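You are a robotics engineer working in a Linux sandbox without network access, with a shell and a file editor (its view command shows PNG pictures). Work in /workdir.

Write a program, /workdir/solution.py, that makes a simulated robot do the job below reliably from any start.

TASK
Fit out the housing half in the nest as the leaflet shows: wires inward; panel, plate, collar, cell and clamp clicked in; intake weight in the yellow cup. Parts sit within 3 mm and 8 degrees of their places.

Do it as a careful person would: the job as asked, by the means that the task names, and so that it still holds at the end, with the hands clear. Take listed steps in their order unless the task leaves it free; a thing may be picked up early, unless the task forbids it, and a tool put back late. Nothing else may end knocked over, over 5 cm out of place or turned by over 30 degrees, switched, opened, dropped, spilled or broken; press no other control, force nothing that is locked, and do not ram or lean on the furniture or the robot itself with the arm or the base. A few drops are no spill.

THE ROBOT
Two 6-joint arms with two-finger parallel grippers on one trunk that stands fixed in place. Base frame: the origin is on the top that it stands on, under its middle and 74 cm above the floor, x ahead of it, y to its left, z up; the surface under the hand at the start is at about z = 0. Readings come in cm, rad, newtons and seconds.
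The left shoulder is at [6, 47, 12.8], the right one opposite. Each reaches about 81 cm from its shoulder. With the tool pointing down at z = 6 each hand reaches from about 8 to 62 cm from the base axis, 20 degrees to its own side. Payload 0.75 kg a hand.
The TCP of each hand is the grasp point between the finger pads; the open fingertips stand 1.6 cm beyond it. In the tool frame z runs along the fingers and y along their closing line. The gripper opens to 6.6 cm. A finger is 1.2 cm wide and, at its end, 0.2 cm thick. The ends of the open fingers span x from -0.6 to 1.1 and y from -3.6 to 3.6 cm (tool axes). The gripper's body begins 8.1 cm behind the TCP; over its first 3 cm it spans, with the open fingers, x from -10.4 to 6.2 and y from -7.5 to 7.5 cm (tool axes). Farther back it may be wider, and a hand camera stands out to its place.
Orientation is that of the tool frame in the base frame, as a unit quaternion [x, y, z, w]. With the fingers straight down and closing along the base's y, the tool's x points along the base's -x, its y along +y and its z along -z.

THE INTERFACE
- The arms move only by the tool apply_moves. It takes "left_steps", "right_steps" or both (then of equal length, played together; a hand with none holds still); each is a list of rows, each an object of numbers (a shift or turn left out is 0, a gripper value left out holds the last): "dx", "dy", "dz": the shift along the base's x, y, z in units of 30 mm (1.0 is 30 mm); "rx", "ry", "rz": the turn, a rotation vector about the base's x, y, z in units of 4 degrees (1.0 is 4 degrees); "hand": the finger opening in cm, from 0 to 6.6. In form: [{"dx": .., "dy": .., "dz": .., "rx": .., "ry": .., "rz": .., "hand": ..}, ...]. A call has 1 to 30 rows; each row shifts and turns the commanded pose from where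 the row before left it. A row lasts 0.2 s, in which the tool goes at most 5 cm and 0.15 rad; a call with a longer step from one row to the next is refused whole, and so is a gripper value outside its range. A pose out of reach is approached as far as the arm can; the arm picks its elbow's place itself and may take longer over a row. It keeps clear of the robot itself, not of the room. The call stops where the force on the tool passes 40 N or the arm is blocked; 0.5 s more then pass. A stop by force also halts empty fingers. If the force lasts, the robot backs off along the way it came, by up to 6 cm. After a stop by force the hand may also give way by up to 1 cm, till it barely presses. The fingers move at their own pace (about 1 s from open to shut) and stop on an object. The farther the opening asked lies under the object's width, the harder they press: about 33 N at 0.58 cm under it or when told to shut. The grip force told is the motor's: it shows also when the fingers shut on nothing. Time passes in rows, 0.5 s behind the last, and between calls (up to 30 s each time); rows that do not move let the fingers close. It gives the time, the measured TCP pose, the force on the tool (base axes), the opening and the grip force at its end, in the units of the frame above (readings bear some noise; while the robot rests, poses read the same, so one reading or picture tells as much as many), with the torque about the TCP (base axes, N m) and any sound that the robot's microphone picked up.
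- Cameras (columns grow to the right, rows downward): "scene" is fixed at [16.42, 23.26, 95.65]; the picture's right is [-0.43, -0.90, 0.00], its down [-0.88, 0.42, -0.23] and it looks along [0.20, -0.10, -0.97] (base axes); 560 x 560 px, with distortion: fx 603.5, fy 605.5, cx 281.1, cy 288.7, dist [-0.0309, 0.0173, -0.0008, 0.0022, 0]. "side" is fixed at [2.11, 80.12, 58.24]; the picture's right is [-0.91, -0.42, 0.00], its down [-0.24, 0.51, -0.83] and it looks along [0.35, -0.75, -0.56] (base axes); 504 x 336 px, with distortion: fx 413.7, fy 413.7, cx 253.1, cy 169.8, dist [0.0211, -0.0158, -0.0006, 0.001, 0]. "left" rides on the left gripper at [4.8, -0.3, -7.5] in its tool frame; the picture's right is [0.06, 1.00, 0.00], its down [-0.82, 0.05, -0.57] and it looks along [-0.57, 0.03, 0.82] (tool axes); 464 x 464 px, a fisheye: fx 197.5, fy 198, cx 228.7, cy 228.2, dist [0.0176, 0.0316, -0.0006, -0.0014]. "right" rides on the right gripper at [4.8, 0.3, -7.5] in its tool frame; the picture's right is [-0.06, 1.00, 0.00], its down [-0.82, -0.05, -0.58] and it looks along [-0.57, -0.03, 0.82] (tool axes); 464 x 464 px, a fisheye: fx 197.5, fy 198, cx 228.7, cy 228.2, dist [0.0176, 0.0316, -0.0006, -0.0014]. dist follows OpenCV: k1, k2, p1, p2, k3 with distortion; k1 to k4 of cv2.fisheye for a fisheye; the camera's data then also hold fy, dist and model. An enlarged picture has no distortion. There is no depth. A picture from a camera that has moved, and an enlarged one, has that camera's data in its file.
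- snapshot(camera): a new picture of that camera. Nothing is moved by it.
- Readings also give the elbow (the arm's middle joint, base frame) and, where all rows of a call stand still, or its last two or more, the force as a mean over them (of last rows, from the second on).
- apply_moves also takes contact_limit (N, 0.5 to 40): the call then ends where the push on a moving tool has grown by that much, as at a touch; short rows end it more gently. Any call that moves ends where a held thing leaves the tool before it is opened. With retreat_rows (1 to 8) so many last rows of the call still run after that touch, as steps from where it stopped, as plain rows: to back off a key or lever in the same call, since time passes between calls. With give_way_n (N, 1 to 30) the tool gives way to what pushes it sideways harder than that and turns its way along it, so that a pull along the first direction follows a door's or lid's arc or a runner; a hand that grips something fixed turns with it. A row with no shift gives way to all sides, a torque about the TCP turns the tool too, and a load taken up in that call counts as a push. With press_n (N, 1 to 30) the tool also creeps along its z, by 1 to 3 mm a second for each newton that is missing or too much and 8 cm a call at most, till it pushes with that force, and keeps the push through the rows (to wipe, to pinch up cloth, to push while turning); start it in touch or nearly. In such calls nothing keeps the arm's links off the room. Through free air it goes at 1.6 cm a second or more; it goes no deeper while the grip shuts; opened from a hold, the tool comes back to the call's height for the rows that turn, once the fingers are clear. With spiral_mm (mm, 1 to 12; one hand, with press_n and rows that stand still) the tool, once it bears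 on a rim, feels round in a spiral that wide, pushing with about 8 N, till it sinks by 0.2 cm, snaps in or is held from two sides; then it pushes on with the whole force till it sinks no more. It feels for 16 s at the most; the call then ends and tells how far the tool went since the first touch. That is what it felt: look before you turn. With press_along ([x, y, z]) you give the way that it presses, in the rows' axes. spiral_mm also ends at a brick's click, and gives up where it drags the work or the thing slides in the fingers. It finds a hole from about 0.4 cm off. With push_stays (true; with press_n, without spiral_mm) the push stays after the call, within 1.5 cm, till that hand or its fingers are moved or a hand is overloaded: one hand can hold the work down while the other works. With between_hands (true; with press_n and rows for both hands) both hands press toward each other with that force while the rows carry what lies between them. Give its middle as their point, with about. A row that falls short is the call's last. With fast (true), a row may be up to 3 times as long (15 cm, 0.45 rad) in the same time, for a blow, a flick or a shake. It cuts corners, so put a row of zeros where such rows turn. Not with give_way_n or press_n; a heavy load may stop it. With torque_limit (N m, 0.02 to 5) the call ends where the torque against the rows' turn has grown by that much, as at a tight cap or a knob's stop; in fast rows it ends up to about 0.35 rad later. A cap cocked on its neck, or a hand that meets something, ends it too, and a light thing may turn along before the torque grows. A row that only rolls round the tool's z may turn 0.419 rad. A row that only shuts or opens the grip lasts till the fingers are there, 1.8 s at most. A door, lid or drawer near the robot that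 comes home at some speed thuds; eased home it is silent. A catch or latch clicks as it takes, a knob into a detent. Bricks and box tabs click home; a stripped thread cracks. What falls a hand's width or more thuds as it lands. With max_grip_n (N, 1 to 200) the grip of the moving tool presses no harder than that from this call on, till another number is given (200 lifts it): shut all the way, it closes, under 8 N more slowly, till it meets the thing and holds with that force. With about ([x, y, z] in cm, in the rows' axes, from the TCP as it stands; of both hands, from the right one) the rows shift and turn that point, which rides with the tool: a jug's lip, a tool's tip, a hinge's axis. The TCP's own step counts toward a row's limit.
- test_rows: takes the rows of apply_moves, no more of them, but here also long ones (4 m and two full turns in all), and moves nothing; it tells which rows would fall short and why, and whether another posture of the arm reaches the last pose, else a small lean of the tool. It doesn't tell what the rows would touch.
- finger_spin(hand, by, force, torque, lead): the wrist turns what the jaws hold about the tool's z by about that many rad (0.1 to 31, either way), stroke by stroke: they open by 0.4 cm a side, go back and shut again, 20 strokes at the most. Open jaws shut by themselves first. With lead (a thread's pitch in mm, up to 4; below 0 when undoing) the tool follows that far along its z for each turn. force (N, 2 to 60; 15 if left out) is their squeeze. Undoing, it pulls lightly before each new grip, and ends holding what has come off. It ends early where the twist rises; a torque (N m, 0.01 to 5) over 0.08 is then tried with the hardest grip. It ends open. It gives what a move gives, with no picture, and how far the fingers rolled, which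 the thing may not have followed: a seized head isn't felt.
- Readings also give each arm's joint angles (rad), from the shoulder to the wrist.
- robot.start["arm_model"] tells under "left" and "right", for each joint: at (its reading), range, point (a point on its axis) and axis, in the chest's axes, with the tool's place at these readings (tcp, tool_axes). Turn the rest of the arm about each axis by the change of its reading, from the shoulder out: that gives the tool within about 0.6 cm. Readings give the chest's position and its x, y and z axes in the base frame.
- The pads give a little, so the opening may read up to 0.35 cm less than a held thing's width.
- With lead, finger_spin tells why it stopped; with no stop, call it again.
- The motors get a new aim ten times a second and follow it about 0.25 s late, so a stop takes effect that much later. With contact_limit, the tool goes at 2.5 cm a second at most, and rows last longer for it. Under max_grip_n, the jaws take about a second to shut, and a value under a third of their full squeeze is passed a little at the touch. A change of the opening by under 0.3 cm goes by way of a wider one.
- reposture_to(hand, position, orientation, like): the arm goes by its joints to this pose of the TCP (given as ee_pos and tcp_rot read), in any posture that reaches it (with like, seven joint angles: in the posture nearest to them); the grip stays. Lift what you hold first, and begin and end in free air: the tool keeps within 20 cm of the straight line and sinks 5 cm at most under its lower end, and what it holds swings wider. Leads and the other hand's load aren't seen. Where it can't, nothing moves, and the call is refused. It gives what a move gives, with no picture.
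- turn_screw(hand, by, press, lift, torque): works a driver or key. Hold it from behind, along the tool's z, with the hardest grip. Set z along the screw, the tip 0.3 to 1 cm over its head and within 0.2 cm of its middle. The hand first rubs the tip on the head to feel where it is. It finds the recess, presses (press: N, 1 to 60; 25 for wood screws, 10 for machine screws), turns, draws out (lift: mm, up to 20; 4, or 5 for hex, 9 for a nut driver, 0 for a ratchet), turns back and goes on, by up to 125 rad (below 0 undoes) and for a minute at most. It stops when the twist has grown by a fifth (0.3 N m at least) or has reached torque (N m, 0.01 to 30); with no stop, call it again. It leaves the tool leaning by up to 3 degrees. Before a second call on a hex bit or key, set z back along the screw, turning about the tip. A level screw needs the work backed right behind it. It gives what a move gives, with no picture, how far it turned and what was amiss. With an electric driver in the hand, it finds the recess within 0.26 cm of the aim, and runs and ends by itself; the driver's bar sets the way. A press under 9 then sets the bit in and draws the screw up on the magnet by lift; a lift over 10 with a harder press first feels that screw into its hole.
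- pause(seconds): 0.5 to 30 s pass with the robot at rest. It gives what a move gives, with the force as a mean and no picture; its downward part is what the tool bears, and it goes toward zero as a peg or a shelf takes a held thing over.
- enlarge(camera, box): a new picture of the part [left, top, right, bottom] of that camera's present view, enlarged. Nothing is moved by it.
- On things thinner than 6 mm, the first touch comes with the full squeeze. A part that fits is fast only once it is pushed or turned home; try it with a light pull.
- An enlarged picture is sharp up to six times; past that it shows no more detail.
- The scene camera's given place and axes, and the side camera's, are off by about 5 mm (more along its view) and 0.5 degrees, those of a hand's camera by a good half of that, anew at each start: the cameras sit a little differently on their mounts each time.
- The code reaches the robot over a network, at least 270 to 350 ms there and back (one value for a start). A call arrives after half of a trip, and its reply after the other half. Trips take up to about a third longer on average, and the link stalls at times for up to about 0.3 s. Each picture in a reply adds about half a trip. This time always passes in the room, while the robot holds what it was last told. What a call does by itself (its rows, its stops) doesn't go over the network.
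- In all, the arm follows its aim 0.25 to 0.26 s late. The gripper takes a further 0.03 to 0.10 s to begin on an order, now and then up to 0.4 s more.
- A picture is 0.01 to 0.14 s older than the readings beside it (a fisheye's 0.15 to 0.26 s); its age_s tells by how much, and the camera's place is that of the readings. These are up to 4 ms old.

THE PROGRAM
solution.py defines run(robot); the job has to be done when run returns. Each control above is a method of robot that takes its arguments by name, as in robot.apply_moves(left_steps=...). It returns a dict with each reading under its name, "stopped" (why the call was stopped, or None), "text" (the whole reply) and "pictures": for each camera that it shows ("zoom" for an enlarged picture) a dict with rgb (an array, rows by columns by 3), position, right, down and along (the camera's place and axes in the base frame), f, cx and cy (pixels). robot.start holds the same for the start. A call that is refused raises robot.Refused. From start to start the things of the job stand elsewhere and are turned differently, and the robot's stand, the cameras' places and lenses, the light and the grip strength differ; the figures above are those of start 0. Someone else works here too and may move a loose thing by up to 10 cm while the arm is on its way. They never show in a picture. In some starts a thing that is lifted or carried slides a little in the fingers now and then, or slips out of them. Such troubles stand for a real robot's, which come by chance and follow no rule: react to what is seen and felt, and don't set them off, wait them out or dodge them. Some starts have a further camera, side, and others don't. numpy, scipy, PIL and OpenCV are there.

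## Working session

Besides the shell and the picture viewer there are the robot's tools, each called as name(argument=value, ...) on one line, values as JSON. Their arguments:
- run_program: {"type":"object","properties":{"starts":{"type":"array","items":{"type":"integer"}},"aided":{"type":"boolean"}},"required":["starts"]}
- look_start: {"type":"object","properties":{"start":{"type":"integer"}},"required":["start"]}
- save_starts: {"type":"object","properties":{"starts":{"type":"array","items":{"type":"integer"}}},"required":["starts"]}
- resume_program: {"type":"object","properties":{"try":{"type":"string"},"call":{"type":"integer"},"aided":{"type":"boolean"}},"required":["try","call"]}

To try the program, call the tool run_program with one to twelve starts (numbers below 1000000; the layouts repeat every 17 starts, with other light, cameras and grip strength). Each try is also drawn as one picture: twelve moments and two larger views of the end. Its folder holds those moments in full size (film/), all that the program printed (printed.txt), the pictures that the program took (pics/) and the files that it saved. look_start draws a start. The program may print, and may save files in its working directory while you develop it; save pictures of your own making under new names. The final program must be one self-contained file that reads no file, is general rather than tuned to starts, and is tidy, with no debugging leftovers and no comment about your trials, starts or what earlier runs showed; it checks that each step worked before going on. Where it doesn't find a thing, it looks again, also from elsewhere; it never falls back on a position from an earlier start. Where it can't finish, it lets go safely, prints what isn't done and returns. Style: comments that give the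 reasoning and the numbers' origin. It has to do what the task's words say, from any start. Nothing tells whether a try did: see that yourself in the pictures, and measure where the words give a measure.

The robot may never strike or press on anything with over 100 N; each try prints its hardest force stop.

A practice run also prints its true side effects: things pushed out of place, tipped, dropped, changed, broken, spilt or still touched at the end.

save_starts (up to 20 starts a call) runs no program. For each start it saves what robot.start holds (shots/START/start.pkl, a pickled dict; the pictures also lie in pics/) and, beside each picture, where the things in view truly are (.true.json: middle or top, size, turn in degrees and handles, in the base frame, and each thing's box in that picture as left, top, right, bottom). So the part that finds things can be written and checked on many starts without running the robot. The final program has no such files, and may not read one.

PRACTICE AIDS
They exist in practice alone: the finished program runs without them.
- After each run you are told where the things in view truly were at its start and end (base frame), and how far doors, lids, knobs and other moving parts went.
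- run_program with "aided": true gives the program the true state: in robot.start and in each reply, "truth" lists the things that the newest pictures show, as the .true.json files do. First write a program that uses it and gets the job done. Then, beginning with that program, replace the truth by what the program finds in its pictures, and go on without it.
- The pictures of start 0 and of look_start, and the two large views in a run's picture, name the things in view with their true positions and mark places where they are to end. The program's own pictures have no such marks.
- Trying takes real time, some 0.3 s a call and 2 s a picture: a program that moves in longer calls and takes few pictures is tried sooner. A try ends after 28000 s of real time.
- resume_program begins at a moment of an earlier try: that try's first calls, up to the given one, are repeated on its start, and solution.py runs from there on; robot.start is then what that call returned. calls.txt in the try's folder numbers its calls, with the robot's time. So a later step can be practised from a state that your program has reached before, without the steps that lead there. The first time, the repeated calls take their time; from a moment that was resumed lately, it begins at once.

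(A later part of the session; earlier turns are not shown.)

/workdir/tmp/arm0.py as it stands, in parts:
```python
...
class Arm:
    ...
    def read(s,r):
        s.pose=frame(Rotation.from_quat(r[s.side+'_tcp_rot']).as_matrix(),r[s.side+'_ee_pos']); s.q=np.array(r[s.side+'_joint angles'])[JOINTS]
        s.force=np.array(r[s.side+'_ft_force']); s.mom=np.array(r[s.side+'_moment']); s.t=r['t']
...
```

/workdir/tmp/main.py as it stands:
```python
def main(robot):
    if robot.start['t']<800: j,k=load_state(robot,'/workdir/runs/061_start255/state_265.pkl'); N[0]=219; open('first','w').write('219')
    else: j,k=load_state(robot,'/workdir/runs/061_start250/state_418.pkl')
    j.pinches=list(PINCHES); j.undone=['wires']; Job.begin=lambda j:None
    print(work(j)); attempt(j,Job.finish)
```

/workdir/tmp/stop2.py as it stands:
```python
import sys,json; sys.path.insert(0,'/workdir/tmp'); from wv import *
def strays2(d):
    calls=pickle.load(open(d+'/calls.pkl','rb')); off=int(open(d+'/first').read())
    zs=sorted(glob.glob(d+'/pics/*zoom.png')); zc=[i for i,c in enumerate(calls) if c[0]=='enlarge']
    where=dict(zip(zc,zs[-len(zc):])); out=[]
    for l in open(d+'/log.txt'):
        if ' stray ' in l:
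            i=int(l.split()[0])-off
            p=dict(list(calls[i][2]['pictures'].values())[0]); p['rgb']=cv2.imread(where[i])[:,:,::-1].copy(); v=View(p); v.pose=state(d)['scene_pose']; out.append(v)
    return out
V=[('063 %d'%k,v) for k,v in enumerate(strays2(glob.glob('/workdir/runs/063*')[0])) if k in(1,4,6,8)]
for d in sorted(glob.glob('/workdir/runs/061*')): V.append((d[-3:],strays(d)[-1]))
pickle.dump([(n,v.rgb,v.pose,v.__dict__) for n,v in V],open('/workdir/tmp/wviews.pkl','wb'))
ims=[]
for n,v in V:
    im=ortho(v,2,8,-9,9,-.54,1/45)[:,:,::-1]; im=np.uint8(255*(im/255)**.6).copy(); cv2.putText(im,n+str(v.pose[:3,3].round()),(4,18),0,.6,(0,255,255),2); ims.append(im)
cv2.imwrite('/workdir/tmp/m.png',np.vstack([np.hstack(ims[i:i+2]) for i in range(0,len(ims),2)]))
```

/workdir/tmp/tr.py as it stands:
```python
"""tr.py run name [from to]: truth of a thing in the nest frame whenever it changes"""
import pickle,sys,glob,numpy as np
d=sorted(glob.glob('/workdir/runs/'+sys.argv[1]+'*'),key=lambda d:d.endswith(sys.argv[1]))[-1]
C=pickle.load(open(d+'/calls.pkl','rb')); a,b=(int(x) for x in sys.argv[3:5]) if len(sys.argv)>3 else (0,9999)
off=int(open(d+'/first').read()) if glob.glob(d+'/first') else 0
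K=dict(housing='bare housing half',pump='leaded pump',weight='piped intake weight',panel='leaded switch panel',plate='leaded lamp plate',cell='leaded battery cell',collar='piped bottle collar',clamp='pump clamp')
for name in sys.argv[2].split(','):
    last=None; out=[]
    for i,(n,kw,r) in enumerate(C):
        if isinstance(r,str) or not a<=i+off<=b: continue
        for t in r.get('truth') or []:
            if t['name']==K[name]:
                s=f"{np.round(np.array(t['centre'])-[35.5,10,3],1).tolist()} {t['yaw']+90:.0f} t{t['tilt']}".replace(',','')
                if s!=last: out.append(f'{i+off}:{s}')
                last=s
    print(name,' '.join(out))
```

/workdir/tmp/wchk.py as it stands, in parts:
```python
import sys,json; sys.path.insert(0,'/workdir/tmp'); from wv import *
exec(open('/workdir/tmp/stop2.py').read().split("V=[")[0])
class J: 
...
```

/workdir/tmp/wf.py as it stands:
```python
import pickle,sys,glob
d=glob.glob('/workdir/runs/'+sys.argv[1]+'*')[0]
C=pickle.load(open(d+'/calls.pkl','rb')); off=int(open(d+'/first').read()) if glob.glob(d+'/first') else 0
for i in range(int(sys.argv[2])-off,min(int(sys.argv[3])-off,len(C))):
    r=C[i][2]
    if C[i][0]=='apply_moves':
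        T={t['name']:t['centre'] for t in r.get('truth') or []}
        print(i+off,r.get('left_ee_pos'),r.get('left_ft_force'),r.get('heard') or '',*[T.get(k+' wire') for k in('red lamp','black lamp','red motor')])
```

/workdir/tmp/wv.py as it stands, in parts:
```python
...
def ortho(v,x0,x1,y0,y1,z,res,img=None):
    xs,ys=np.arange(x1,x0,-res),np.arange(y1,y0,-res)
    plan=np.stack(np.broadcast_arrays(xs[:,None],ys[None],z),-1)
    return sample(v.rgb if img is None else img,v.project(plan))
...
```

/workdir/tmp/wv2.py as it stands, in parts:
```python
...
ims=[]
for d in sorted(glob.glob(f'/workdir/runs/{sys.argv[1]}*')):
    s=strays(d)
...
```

```bash
cd /workdir; for r in 067 068; do grep -v ' fit ' runs/$r*/log.txt; python3 tmp/tr.py $r housing; done; python3 tmp/wf.py 067 224 231 | cut -c1-60; cat > tmp/wv3.py <<'E'
import sys; sys.path.insert(0,'/workdir/tmp'); from wv import *
exec(open('/workdir/tmp/stop2.py').read().split("V=[")[0])
ims=[]
for d in sorted(glob.glob(f'/workdir/runs/{sys.argv[1]}*')):
    for k,v in enumerate(strays2(d)):
        im=ortho(v,-4.5,10,-10.5,10.5,0,1/22)[:,:,::-1]; im=np.uint8(255*(im/255)**.6).copy()
        cv2.putText(im,d[-3:]+f' {k}',(4,18),0,.6,(0,255,255),2); ims.append(im)
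while len(ims)%4: ims.append(0*ims[0])
cv2.imwrite('/workdir/tmp/m.png',np.vstack([np.hstack(ims[i:i+4]) for i in range(0,len(ims),4)]))
E
python3 tmp/wv3.py '06[78]'
```

```text
219 STEP <lambda>
219 STEP tuck_wires
220 stray True
226 settle 1 [-0.05  0.16  0.06]
227 press 3 True off [ 0.02 -0.01  0.44]
228 fingers left 0 -> 0.01 tip [ 6.77  3.6  -1.97 -0.45  0.21 90.11]
230 fingers left 2.5 -> 2.48 tip [-2.77  3.51  1.32 -0.52 -0.18 89.99]
234 stray False
234 STEP inspect
238 stray False
238 PRINT faults []
238 PRINT True
238 STEP finish
housing 219:[-5.9 0.0 -1.0] 0 t0
418 STEP <lambda>
418 STEP tuck_wires
421 stray True
427 settle 1 [-0.11  0.13  0.03]
428 press 3 True off [-0.03  0.09  0.34]
429 fingers left 0 -> 0.0 tip [ 6.66  3.72 -2.05 -0.26  0.2  90.3 ]
431 fingers left 2.5 -> 2.49 tip [-2.68  3.63  1.19 -0.58  0.27 90.14]
435 stray True
441 settle 1 [0.1  0.02 0.03]
442 press 3 True off [-0.06  0.14  0.34]
443 fingers left 0 -> 0.0 tip [ 6.47  3.64 -2.08 -0.29  0.2  89.46]
445 fingers left 2.5 -> 2.49 tip [-2.76  3.78  0.87 -0.24 -0.16 89.94]
449 stray True
455 settle 2 [-0.11  0.06 -0.2 ]
456 press 3 True off [-0.08 -0.06  0.34]
457 fingers left 0 -> 0.0 tip [ 6.48 -2.74 -2.06 -0.17  0.16 89.38]
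459 fingers left 2.5 -> 2.5 tip [-2.34 -2.33  0.76  0.07 -0.52 89.65]
463 stray True
469 settle 1 [0.07 0.1  0.06]
470 press 3 True off [0.   0.08 0.4 ]
471 fingers left 0 -> 0.0 tip [ 6.4   3.58 -1.98  0.03 -0.06 89.74]
473 fingers left 2.5 -> 2.51 tip [-2.78  3.56  1.21 -0.32 -0.   90.14]
477 stray True
482 settle 1 [-0.12  0.07  0.12]
483 press 3 True off [0.05 0.05 0.36]
484 fingers left 0 -> 0.02 tip [ 6.46 -2.66 -2.02 -0.12  0.12 89.58]
486 fingers left 2.5 -> 2.49 tip [-2.19 -2.36  0.88 -0.07  0.03 90.  ]
490 stray True
496 settle 1 [-0.08  0.01  0.08]
497 press 3 True off [0.02 0.08 0.35]
498 fingers left 0 -> 0.0 tip [ 6.58  3.61 -2.05 -0.2  -0.05 89.93]
500 fingers left 2.5 -> 2.5 tip [-2.62  3.69  0.93 -0.16 -0.17 89.75]
501 STEP inspect
507 stray False
507 PRINT faults ['housing']
507 STEP seat_housing
512 settle 1 [-0.05 -0.08 -0.06]
515 settle 2 [0.02 0.09 0.02]
516 fingers left 0 -> 1.4 tip [-7.2   1.38 -0.99  0.25 -0.25 -3.71]
522 settle 3 [ 0.05 -0.03 -0.02]
524 fingers left 3.5 -> 3.51 tip [-7.47  1.24 -0.92 -0.31  0.11 -2.95]
526 STEP inspect
532 stray False
532 PRINT faults []
532 PRINT True
532 STEP finish
housing 418:[-6.0 0.1 -1.0] 0 t0 457:[-5.9 0.0 -1.0] 0 t0 471:[-5.8 0.1 -1.0] -1 t0 517:[-5.8 0.2 -0.9] -1 t0 518:[-6.0 0.1 -0.9] 0 t0 519:[-6.0 0.1 -0.8] 0 t0 520:[-6.0 0.1 -0.9] 0 t0 521:[-6.0 -0.1 -0.8] 0 t0 522:[-6.0 0.0 -0.7] 0 t0 523:[-6.0 -0.1 -0.9] 0 t0 524:[-6.0 -0.1 -1.0] 0 t0
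224 [39.01, 13.09, 5.39] [12.5, -11.7, -1.6]  [36.1, 11.0, 4
225 [41.95, 13.19, 6.17] [-11.0, 9.7, -1.1]  [36.1, 11.0, 4.
226 [42.03, 13.28, 3.21] [4.7, -4.6, -0.6]  [36.1, 11.0, 4.2
227 [42.1, 13.11, 2.78] [2.2, -1.0, 0.9]  [36.1, 11.0, 4.2] 
228 [42.23, 13.02, 2.78] [-2.7, 1.4, -0.6]  [36.1, 11.0, 4.2
229 [32.65, 12.84, 6.13] [7.6, -9.1, 0.6]  [36.1, 11.0, 4.1]
230 [32.63, 12.85, 6.07] [5.7, -6.8, -0.3]  [35.2, 11.0, 4.1
```

View /workdir/tmp/m.png

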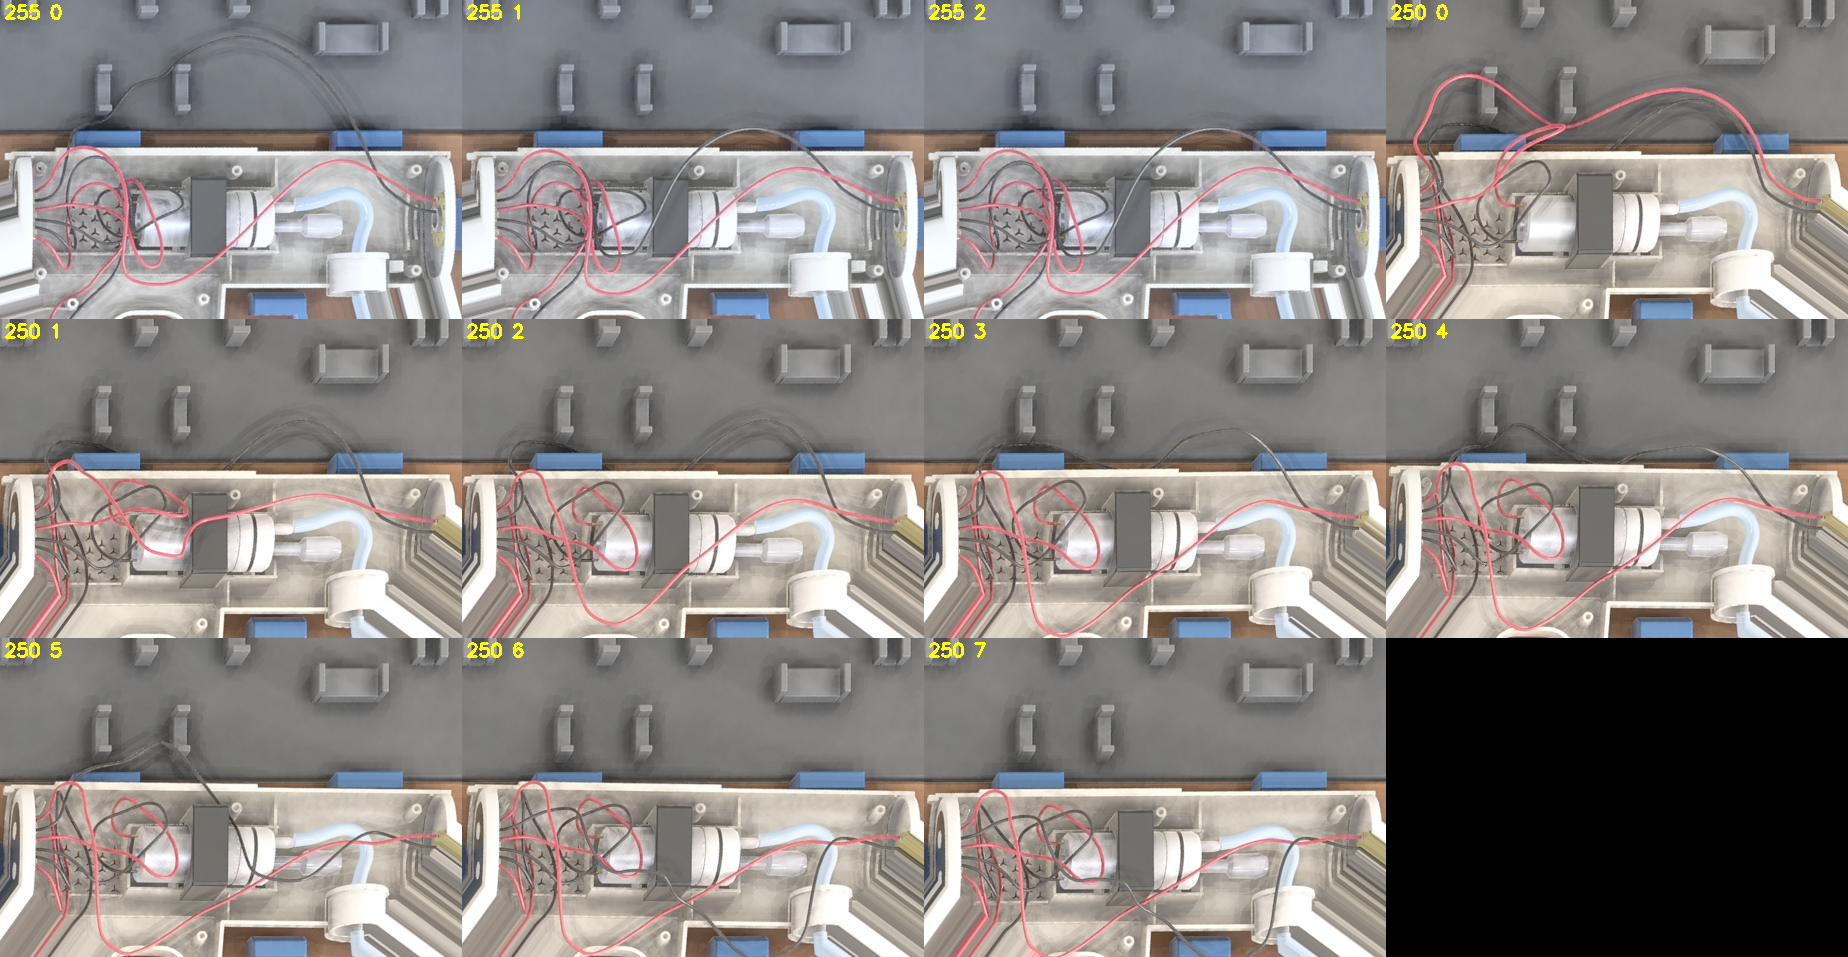

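```bash
cd /workdir && rm -rf src_v13 && cp -r src src_v13 && echo 'def main(robot): whole(robot)' > tmp/main.py && python3 build.py final && wc solution.py && awk 'length>125' solution.py; grep -n -i "open(\|pickle\|truth\|start [0-9]\|trial\|earlier\|debug" solution.py; cat src/e_look.py
```

```text
  1931  14170 106695 solution.py


# ---------------------------------------------------------------- looking
BENCH = (-30, 25, -35, 50)  # the part of the table, round the nest, that is searched for loose things
SEEN = .45  # a thing that is there shows 0.6 of its edges or more; chance lines up 0.4 at the most
# Beside its own shoulder each hand is out of the scene camera's way (base frame).
PARKS = dict(left=hand(16, 64, 28, yaw=-40), right=hand(22, -32, 28))


def levelled(pose, height):
    return shift(*pose[:2, 3], height) @ turn('z', heading(pose))


def distance(a, b):
    """Between two poses, as seen from above."""
    return np.linalg.norm((a - b)[:2, 3])


def right_way_up(views, name, pose):
    """An oval's outline is alike from both faces. The wired one bears a green or a yellow circuit board, which
    colours a third of its middle, while the other is white or blue-black. One that still stands has not turned over."""
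    vote = 0
    for view in views:
        facing = unit(put(inv(pose), view.pose[:3, 3]))[1]
        face = np.array([oval(.2 * np.sign(facing), 1.8 * size, 1.1 * size) for size in np.linspace(.2, 1, 9)])
        rgb = sample(np.float32(view.rgb), view.project(put(pose, face)))
        coloured = np.mean((np.ptp(rgb, axis=2) > .18 * rgb.max(2) + 3) & (rgb.argmax(2) != 2))
        vote += (abs(facing) > .5) * facing * OVALS[name] * np.clip(coloured - .15, -.15, .15)
    return pose @ turn('x', 180) if vote < 0 and pose[2, 2] < .8 else pose


def rolled(view, pose):
    """The pump's pose, turned about its axis to where a close view shows its intake. That is good to some 4 degrees,
    so a turn counts only where it lines up clearly more edges. The outlet's tube can pass for half of them."""
    rolls = np.arange(-90, 91, 3)
    found = [evidence(view, dict(intake=pose @ turn('y', roll)), pose, np.zeros((1, 6)), .05) for roll in rolls]
    scores = gaussian_filter1d([score[0] / STEP / max(count, 5) for score, count in found], 1.5)
    return pose @ turn('y', rolls[scores.argmax()]) if scores.max() > max(.56, scores[len(rolls) // 2] + .15) else pose


class Bench:
    """What is known of the things, and the ways to find out more."""

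    def __init__(self, robot):
        self.robot = robot
        self.left, self.right = self.arms = Arm(robot, 'left'), Arm(robot, 'right')
        self.poses = {}      # where each resting thing was last seen
        self.level = set()   # those of them whose height and tilt are given by what they lie on
        self.inside = set()  # the parts that are seated in the housing
        self.last = {}       # where things were before they went out of sight

    def expect(self, name, pose):
        """Take a thing to lie level at this pose, till a look says better."""
        self.poses[name] = pose
        self.level.add(name)

    def forget(self, name):
        self.level.discard(name)
        if name in self.poses:
            self.last[name] = self.poses.pop(name)

    def resting(self):
        """The poses of all that rests, with the parts that are seated in the housing."""
        inside = self.inside if 'housing' in self.poses else ()
        return {**self.poses, **{name: self.poses['housing'] @ PLACES[name] for name in inside}}

    def park(self, arm):
        if apart(arm.read, PARKS[arm.side])[0] > 5:
            if arm.pose[2, 3] < 9:
                # Back along the fingers first, away from the work, as far as the arm reaches.
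                with suppress(OutOfReach):
                    arm.move(shift(z=max(5 - arm.pose[2, 3], 0)) @ arm.pose @ shift(z=-4), speed=6)
            try:
                arm.move(arm.base @ PARKS[arm.side], speed=15)
            except OutOfReach:
                # The other arm is in the way, so go straight away from it first.
                arm.move(shift(y=10 if arm is self.left else -10) @ arm.pose, arm.base @ PARKS[arm.side])

    def scene(self, point=None, radius=0):
        """The scene camera's view; with a point, the part round it, enlarged."""
        if point is None:
            self.wide = view = take(self.robot, 'scene')
        else:
            view = take(self.robot, 'scene', box_round(self.wide, point, radius))
        view.pose = self.scene_pose
        return view

    def find_nest(self):
        """Find the brown board anywhere in reach. Its outline is alike from both ends; the stops tell which is which."""
        view = take(self.robot, 'scene')
        spot = spots(view, *SHAPES['nest'], 1, (5, 60, -45, 60), .5, range(0, 180, 5), 1)[0] @ shift(z=-BOARD)
        ways = spot, spot @ shift(*2 * np.mean(BOARD_RIM, 0)) @ turn('z', 180)
        seen, share = fit_best([view], 'nest', ways, spread_of([1, 1, .7], [.5, .5, 3]), (1.2, .6, .3, .2))
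        if share < .6:
            raise Trouble('the nest is not in sight')
        # What tilts the nest or lifts it off the table is the camera's own error.
        self.scene_pose = inv(seen) @ view.told
        ray = unit(seen[:3, 3] - view.told[:3, 3])
        place = seen[:3, 3] + ray * (-TABLE - seen[2, 3]) / ray[2]
        self.left.base = self.right.base = inv(shift(*place) @ turn('z', heading(seen)))
        for name, pose in dict(CRADLES, nest=np.eye(4)).items():
            self.expect(name, pose)

    def find(self, name):
        """A clear sight ends the search; else the best of the fair ones will do."""
        for arm in self.arms:
            self.park(arm)
        wide = self.scene()
        if name == 'housing':
            return self.find_housing(wide)
        best = .55
        for pose, share, level in chain(self.clamps_on_table(wide) if name == 'clamp' else (), self.fallen(name)):
            if share > best:
                best, self.poses[name] = share, pose
                self.level = self.level | {name} if level else self.level - {name}
            if best > (.6 if level else .7):
                return
        if name not in self.poses:
            raise Trouble(f'the {name} is not in sight')

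    def find_housing(self, view):
        """It lies on the table, 1 cm lower than in the nest. After a fall it may be tipped by the board or a stop
        under it, and that takes slanting views to measure."""
        guesses = [spot @ shift(z=.5) for spot in spots(view, *SHAPES['housing'], -1.5, BENCH, .4, range(0, 360, 5), 2)]
        pose, share = fit_best([view], 'housing', guesses, spread_of([1, 1, .4], [2, 2, 3]), (.6, .3, .2))
        if share < SEEN or 'housing' in self.last:
            middle = shift(-4, 1.5)
            spot = levelled(pose @ middle if share > SEEN else guesses[0] @ middle, 0)
            views = self.views_of(spot[:3, 3], 13)
            pose, share = self.pose_in(views, 'housing', [spot @ way @ inv(middle) for way in ATTITUDES['housing']])
        if share < SEEN:
            raise Trouble('the housing is not in sight')
        self.poses['housing'] = pose

    def clamps_on_table(self, wide):
        """Poses of the clamp on the table, each with its share. Black on dark green is faint from afar,
        so the likeliest spots are each enlarged."""
        def on_table(pose):
            # Even against the board, its middle is 8 mm from the edge; half of that is left for the look.
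            return heights_over(heights, put(levelled(pose, TABLE), box(-.3, .3, -.3, .3, 0, 0))).min() > -.1

        ways = [turn('z', yaw) @ way for way in CLAMP_RESTS for yaw in range(-90, 90, 10)]
        heights = relief(self.resting())
        likeliest = list(filter(on_table, spots(wide, *SHAPES['clamp'], TABLE + 2, BENCH, .2, range(-90, 90, 10), 24)))
        for spot in [self.last[name] for name in self.last if name == 'clamp'] + likeliest[:8]:
            spot = shift(*spot[:2, 3], TABLE)
            view = self.scene(spot[:3, 3] + UP, 7)
            guesses = hunt([view], 'clamp', [spot @ way for way in ways], lattice([4, 4, 0, 0, 0, 0], [.15] * 6), .15)
            # The shifts were across the line of sight; slide each guess along that line, back onto the table.
            sight = view.pose[:3, 3] - spot[:3, 3]
            guesses = [shift(*sight * (TABLE - corners_of('clamp', guess)[:, 2].min()) / sight[2]) @ guess
                       for guess in guesses[:6]]
            pose, share = fit_best([view], 'clamp', guesses, spread_of([.2, .2, .03], [.3, .3, 6]), (.25, .15, .1))
            if on_table(pose) and share > SEEN:
                yield (pose, share, True) if pose[2, 2] > .9 and 'clamp' not in self.last else self.clamp_at_rest(pose)

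    def clamp_at_rest(self, pose):
        """From above, the clamp looks much the same on its feet and on its back; slanting views tell. This far from
        the nest the hand knows its place less well, so each view is fitted alone."""
        views, shifts = self.views_of(pose[:3, 3]), lattice([1.5, 1.5, 0, 0, 0, 0], [.15] * 6)
        for arm in self.arms:
            self.park(arm)
        ways = [levelled(pose, TABLE) @ way for way in CLAMP_RESTS]
        fits = [[fit_best([view], 'clamp', hunt([view], 'clamp', [way], shifts, .15), spread_of(.3, 3), (.25, .15, .1))
                 for view in views] for way in ways]
        shares = [np.mean([share for _, share in found]) for found in fits]
        best = np.argmax(shares)
        return levelled(fits[best][0][0], TABLE) @ CLAMP_RESTS[best], shares[best], True

    def fallen(self, name):
        """Poses of a part that has fallen, each with its share. It lies within some 8 cm of where it was, at any height
        and tilt. The scene camera shows roughly where; with two slanting views from the hand, the whole pose shows."""
        if name not in self.last:
            return
        # Its fall, or its wires, may have tipped the housing.
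        self.level.discard('housing')
        spot, heights = levelled(self.last[name], -1), relief(self.resting())
        others = {other: pose for other, pose in self.resting().items() if other not in ('nest', 'housing')}
        above = self.scene(spot[:3, 3], 11.5)
        above.hiders = [(MODELS[other], pose) for other, pose in others.items()]
        guesses = [spot @ way for way in ATTITUDES[name][::2]]
        likely = hunt([above], name, guesses, lattice([8, 8, 0, 0, 0, 0], [.25] * 6), .25)
        taken = list(others.values())
        for _ in range(3):
            # The leaflet, past the tray's far edge, is full of pictures of the parts.
            likely = [pose for pose in likely if pose[0, 3] < 18 and all(distance(pose, other) > 1.2 for other in taken)]
            if not likely:
                return
            taken.append(likely[0])
            middle = likely[0][:3, 3]
            views = self.views_of(middle)
            pose, share = self.pose_in(views, name, [shift(*middle - spot[:3, 3]) @ spot @ way for way in ATTITUDES[name]])
            # The housing's white edges can pass for a part that is sunk in it.
            if np.mean(heights_over(heights, corners_of(name, pose)) < -.5) < .2:
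                yield right_way_up(views, name, pose) if name in OVALS else pose, share, False

    def views_of(self, point, radius=5.5):
        """Enlarged views of what is so near a point: from above, and from two sides that a hand has room for."""
        for arm in self.arms:
            self.park(arm)
        views, heights = [self.scene(point, radius)], relief(self.resting())
        # So far up and back, the fingers are out of the way and the camera looks down at about 45 degrees.
        stands = [hand(*point[:2], 2 + .55 * radius, yaw, lean) @ shift(x=1.5 + .45 * radius)
                  for lean in (-8, 10, 30) for yaw in (-90, 0, -160, 60, -45)]
        for arm in self.arms:
            for stand in stands:
                if len(views) < 3 and arm.reaches(stand) and room(heights, stand, OPEN) > 1 and arm.clears(stand):
                    with suppress(OutOfReach):
                        arm.move(stand, gap=OPEN, speed=12)
                        self.look(arm)
                        views.append(arm.picture(box_round(self.near, point, radius)))
            if len(views) > 1:
                break
        return views

    def pose_in(self, views, name, guesses):
        """A thing's whole pose and its share, from guesses that are least sure along the scene camera's sight."""
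        guesses = hunt(views, name, guesses, lattice([.8, .8, 2.1, 0, 0, 0], [.2, .2, .3, 1, 1, 1]), .2)
        for view in views:
            view.hiders = view.hiders + [(MODELS[other], pose) for other, pose in self.resting().items()]
        return fit_best(views, name, guesses[:10], spread_of(.3, 8), (.4, .25, .15, .1))

    def look(self, arm, focus=None, trusting=False):
        """Take pictures from the hand, and learn from them where the hand and the housing are. The thing in
        `focus` is enlarged and measured too. Returns the share of each thing's edges that agree."""
        doubt, self.near = arm.doubt.copy(), arm.picture()
        shares = self.locate(arm, [self.near], 'housing' if arm.held == 'housing' else None)
        if focus and focus != 'housing':
            pose = arm.pose @ arm.in_hand if focus == arm.held else self.poses[focus]
            close = arm.picture(box_round(self.near, pose[:3, 3], 4))
            arm.doubt = doubt
            shares = self.locate(arm, [self.near, close], focus, trusting)
            if focus == 'pump' != arm.held:
                self.poses[focus] = rolled(close, self.poses[focus])
        return shares

    def see(self, arm, name, trusting=False):
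        """Measure a thing. When `trusting`, a held thing is taken to sit in the fingers as it did."""
        if self.look(arm, name, trusting)[name] < SEEN and not trusting:
            self.forget(name)
            raise Trouble(f'the {name} is not where it should be')

    def freedom(self, arm, name, pose, trusting):
        """How a thing may have moved since it was last seen, and the moves to try if it has gone farther."""
        if name == arm.held:
            # Between flat pads a thing can only slide along them and turn about their closing line.
            # Such a turn does not show where that line is the axis of a round part, or of an oval, seen edge-on.
            blind = name in AXES and abs(arm.gripped[1, AXES[name]]) > .9
            tilt = 0 if blind else 3 if name == 'housing' else 1
            spread = spread_of([.15, .04, .08], [1, tilt + .01, 1.5]) * (.05 if trusting else 4 if name == 'housing' else 1)
            farther = lattice([.9, 0, .9, 0, .42 * bool(tilt), 0], [.15, 1, .3, 1, .07, 1])
            return Freedom([name], arm.pose @ TIP, spread), farther
        # The housing is light and has play in the nest, so it may always have slid a little.
        cm, degrees, names = (.15, 1, [name, *self.inside]) if name == 'housing' else (.25, 4, [name])
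        tipped = spread_of(.3, 2) if name == 'housing' else spread_of(.15, 3)
        spread = spread_of([cm, cm, .03], [.3, .3, degrees]) if name in self.level else tipped
        farther = lattice([1.5, 1.5, 0, 0, 0, .07 * degrees], [.15, .15, 1, 1, 1, .018 * degrees])
        return Freedom(names, shift(*pose[:3, 3]), spread), farther

    def locate(self, arm, views, focus, trusting=False):
        """Fit the hand's error, the housing and the thing in `focus` to these views together, and keep the result."""
        tool, resting = arm.pose, self.resting()
        carried = {other.held: other.pose @ other.gripped for other in self.arms if other.held}
        poses = {**resting, **{name: pose for name, pose in carried.items() if name == focus}}
        hiders = self.left.hiders() + self.right.hiders()
        hiders += [(MODELS[name], pose) for name, pose in carried.items() if name != focus]
        for view in views:
            view.pose, view.hiders = tool @ arm.mount, hiders
        loose = {name: self.freedom(arm, name, poses[name], trusting) for name in ('housing', focus) if name in poses}
        effect = arm.effect(arm.angles)
        prior = effect @ arm.doubt @ effect.T
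        # An error of the hand shows as a move of all that rests, the other way.
        pivot = frame(arm.base[:3, :3], tool[:3, 3])
        freedoms = [freedom for freedom, _ in loose.values()] + [Freedom(list(resting), pivot, prior)]
        moves = np.zeros((len(freedoms), 6))
        if len(views) > 1:
            match = fit(views, poses, freedoms, (.4, .25, .12, .07))
        else:
            # Any such error looks much like a turn of the camera, so only turns are tried: by all edges,
            # then by each thing's alone, in case another has moved.
            span, eye = np.clip(3 * np.sqrt(np.trace(prior[3:, 3:]) / 3) + .02, .05, .16), views[0].pose
            turns = lattice([0, 0, 0, span, span, .6 * span], [1, 1, 1, .016, .016, .03])
            matches = []
            for guides in (resting, *({name: pose} for name, pose in self.poses.items())):
                moves[-1] = untwist(inv(pivot) @ eye @ twist(search(views[0], guides, eye, turns, .35)) @ inv(eye) @ pivot)
                matches.append(fit(views, poses, freedoms, (.7, .45, .3, .15, .1), moves))
                if matches[-1].shares['nest'] > .65:
                    break
            match = fullest(matches)
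        for index, (name, (freedom, farther)) in enumerate(loose.items()):
            # A thing that shows poorly may have gone farther than the fit reaches.
            if match.shares[name] < .6 and name == (focus or 'housing') and not trusting:
                moved = match.poses[name] @ inv(poses[name]) @ freedom.pivot
                far = search(views[-1], {name: match.poses[name]}, moved, farther, .2)
                moves = match.moves.copy()
                moves[index] = untwist(twist(moves[index]) @ twist(far))
                wider = list(freedoms)
                wider[index] = freedom._replace(spread=freedom.spread + np.diag(moves[index] ** 2))
                other = fit(views, poses, wider, (.3, .2, .12, .07), moves)
                # The housing has so many like edges that some place always lines up a few more of them.
                if other.shares[name] > match.shares[name] + .2 \
                        and other.counts[name] > match.counts[name] + 20 * (name == 'housing'):
                    match = fullest([match, other])
        back = inv(match.poses['nest'])
        arm.learn(back @ tool, match.spreads[-1])
        for name in loose:
            if match.shares[name] < SEEN and not trusting and name == focus:
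                continue
            if name == arm.held:
                arm.in_hand = inv(tool) @ match.poses[name]
                # Small differences are the fit's own errors, and must not add up from look to look.
                if name == 'housing' or (np.array(apart(arm.in_hand, arm.gripped)) > [.3, 5]).any():
                    arm.gripped = arm.in_hand
            else:
                step = step_between(self.poses[name], back @ match.poses[name])
                self.poses[name] = stepped(self.poses[name], step * [1, 1, 0, 0, 0, 1] if name in self.level else step)
        for view in views:
            view.pose = arm.pose @ arm.mount
        return match.shares

    def survey(self):
        """Measure all that rests once more, with the scene camera. Returns each thing's pose and share."""
        for arm in self.arms:
            self.park(arm)
        views = [self.scene(np.array([x, y, 0]), 8.5) for x, y in ((-2, -9), (0, 5), (-9, 5))]
        poses = self.resting()
        # From straight above, heights do not show. What has clicked in can only move with the housing.
        freedoms = [Freedom(names, shift(*poses[names[0]][:3, 3]), spread_of([.15, .15, .01], [.1, .1, 2]))
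                    for names in (['housing', *self.inside], ['weight'])]
        freedoms.append(Freedom(list(poses), np.eye(4), spread_of([.05, .05, .01], .05)))
        match = fit(views, poses, freedoms, (.4, .3, .2, .12, .08))
        return {name: (inv(match.poses['nest']) @ match.poses[name], match.shares[name]) for name in poses}

    def wires_out(self):
        """Whether a wire hangs out toward the tray. Seen aslant, a loop that stands over the rim seems to be 7 mm
        past it, so only what is farther out counts."""
        for arm in self.arms:
            self.park(arm)
        view = self.scene(np.array([6, 0, 0]), 11)

        def patch(tint, xs, ys, z):
            plan = np.stack(np.broadcast_arrays(np.arange(*xs, .025)[None], np.arange(*ys, .04)[:, None], z), -1)
            return sample(view.channel(tint, .7), view.project(plan))

        # A red wire has 45 grey levels of its tint or more, the tray next to none.
        red = patch('red', (4, 14), (-8, 8), 0)
        # On its way out the lamp's black wire crosses the top of a blue stop, and leaves a fifth of the blue there.
        blue = patch('blue', (4, 4.06), (-7.8, -5.2), -.54)
        # On the tray it is a streak a tenth darker than what lies 1.5 mm to either side; the grain makes a fiftieth.
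        light = -patch('dark', (4.6, 9), (2.6, 3.7), BOARD)
        streak = (np.minimum(light[:, :-12], light[:, 12:]) - light[:, 6:-6]).max(1)
        return red.max() > 30 or blue.min() < np.median(blue) / 2 or np.median(streak) > np.median(light) / 16

    def calibrate(self, arm):
        """The camera sits some 3 mm off its told place. The grey fingers over the brown board show by how much."""
        for gap in (OPEN, 4.5, 3):
            arm.fingers(gap)
            view = arm.picture()
            view.pose = arm.mount
            view = arm.picture(box_round(view, TIP[:3, 3], 4.8))
            view.pose, view.hiders = arm.mount, []
            fingers = finger_poses(np.eye(4), arm.gap)
            start = search(view, fingers, arm.mount, lattice([.8, .8, 1.2, 0, 0, 0], [.1, .1, .3, 1, 1, 1]), .12)
            match = fit([view], fingers, [Freedom(fingers, arm.mount, spread_of(.5, .05))], (.25, .12, .06, .04), [start])
            if min(match.shares.values()) > .6:
                arm.mount = arm.mount @ inv(twist(match.moves[0]))
                return
        raise Trouble('the fingers are not in sight')
```

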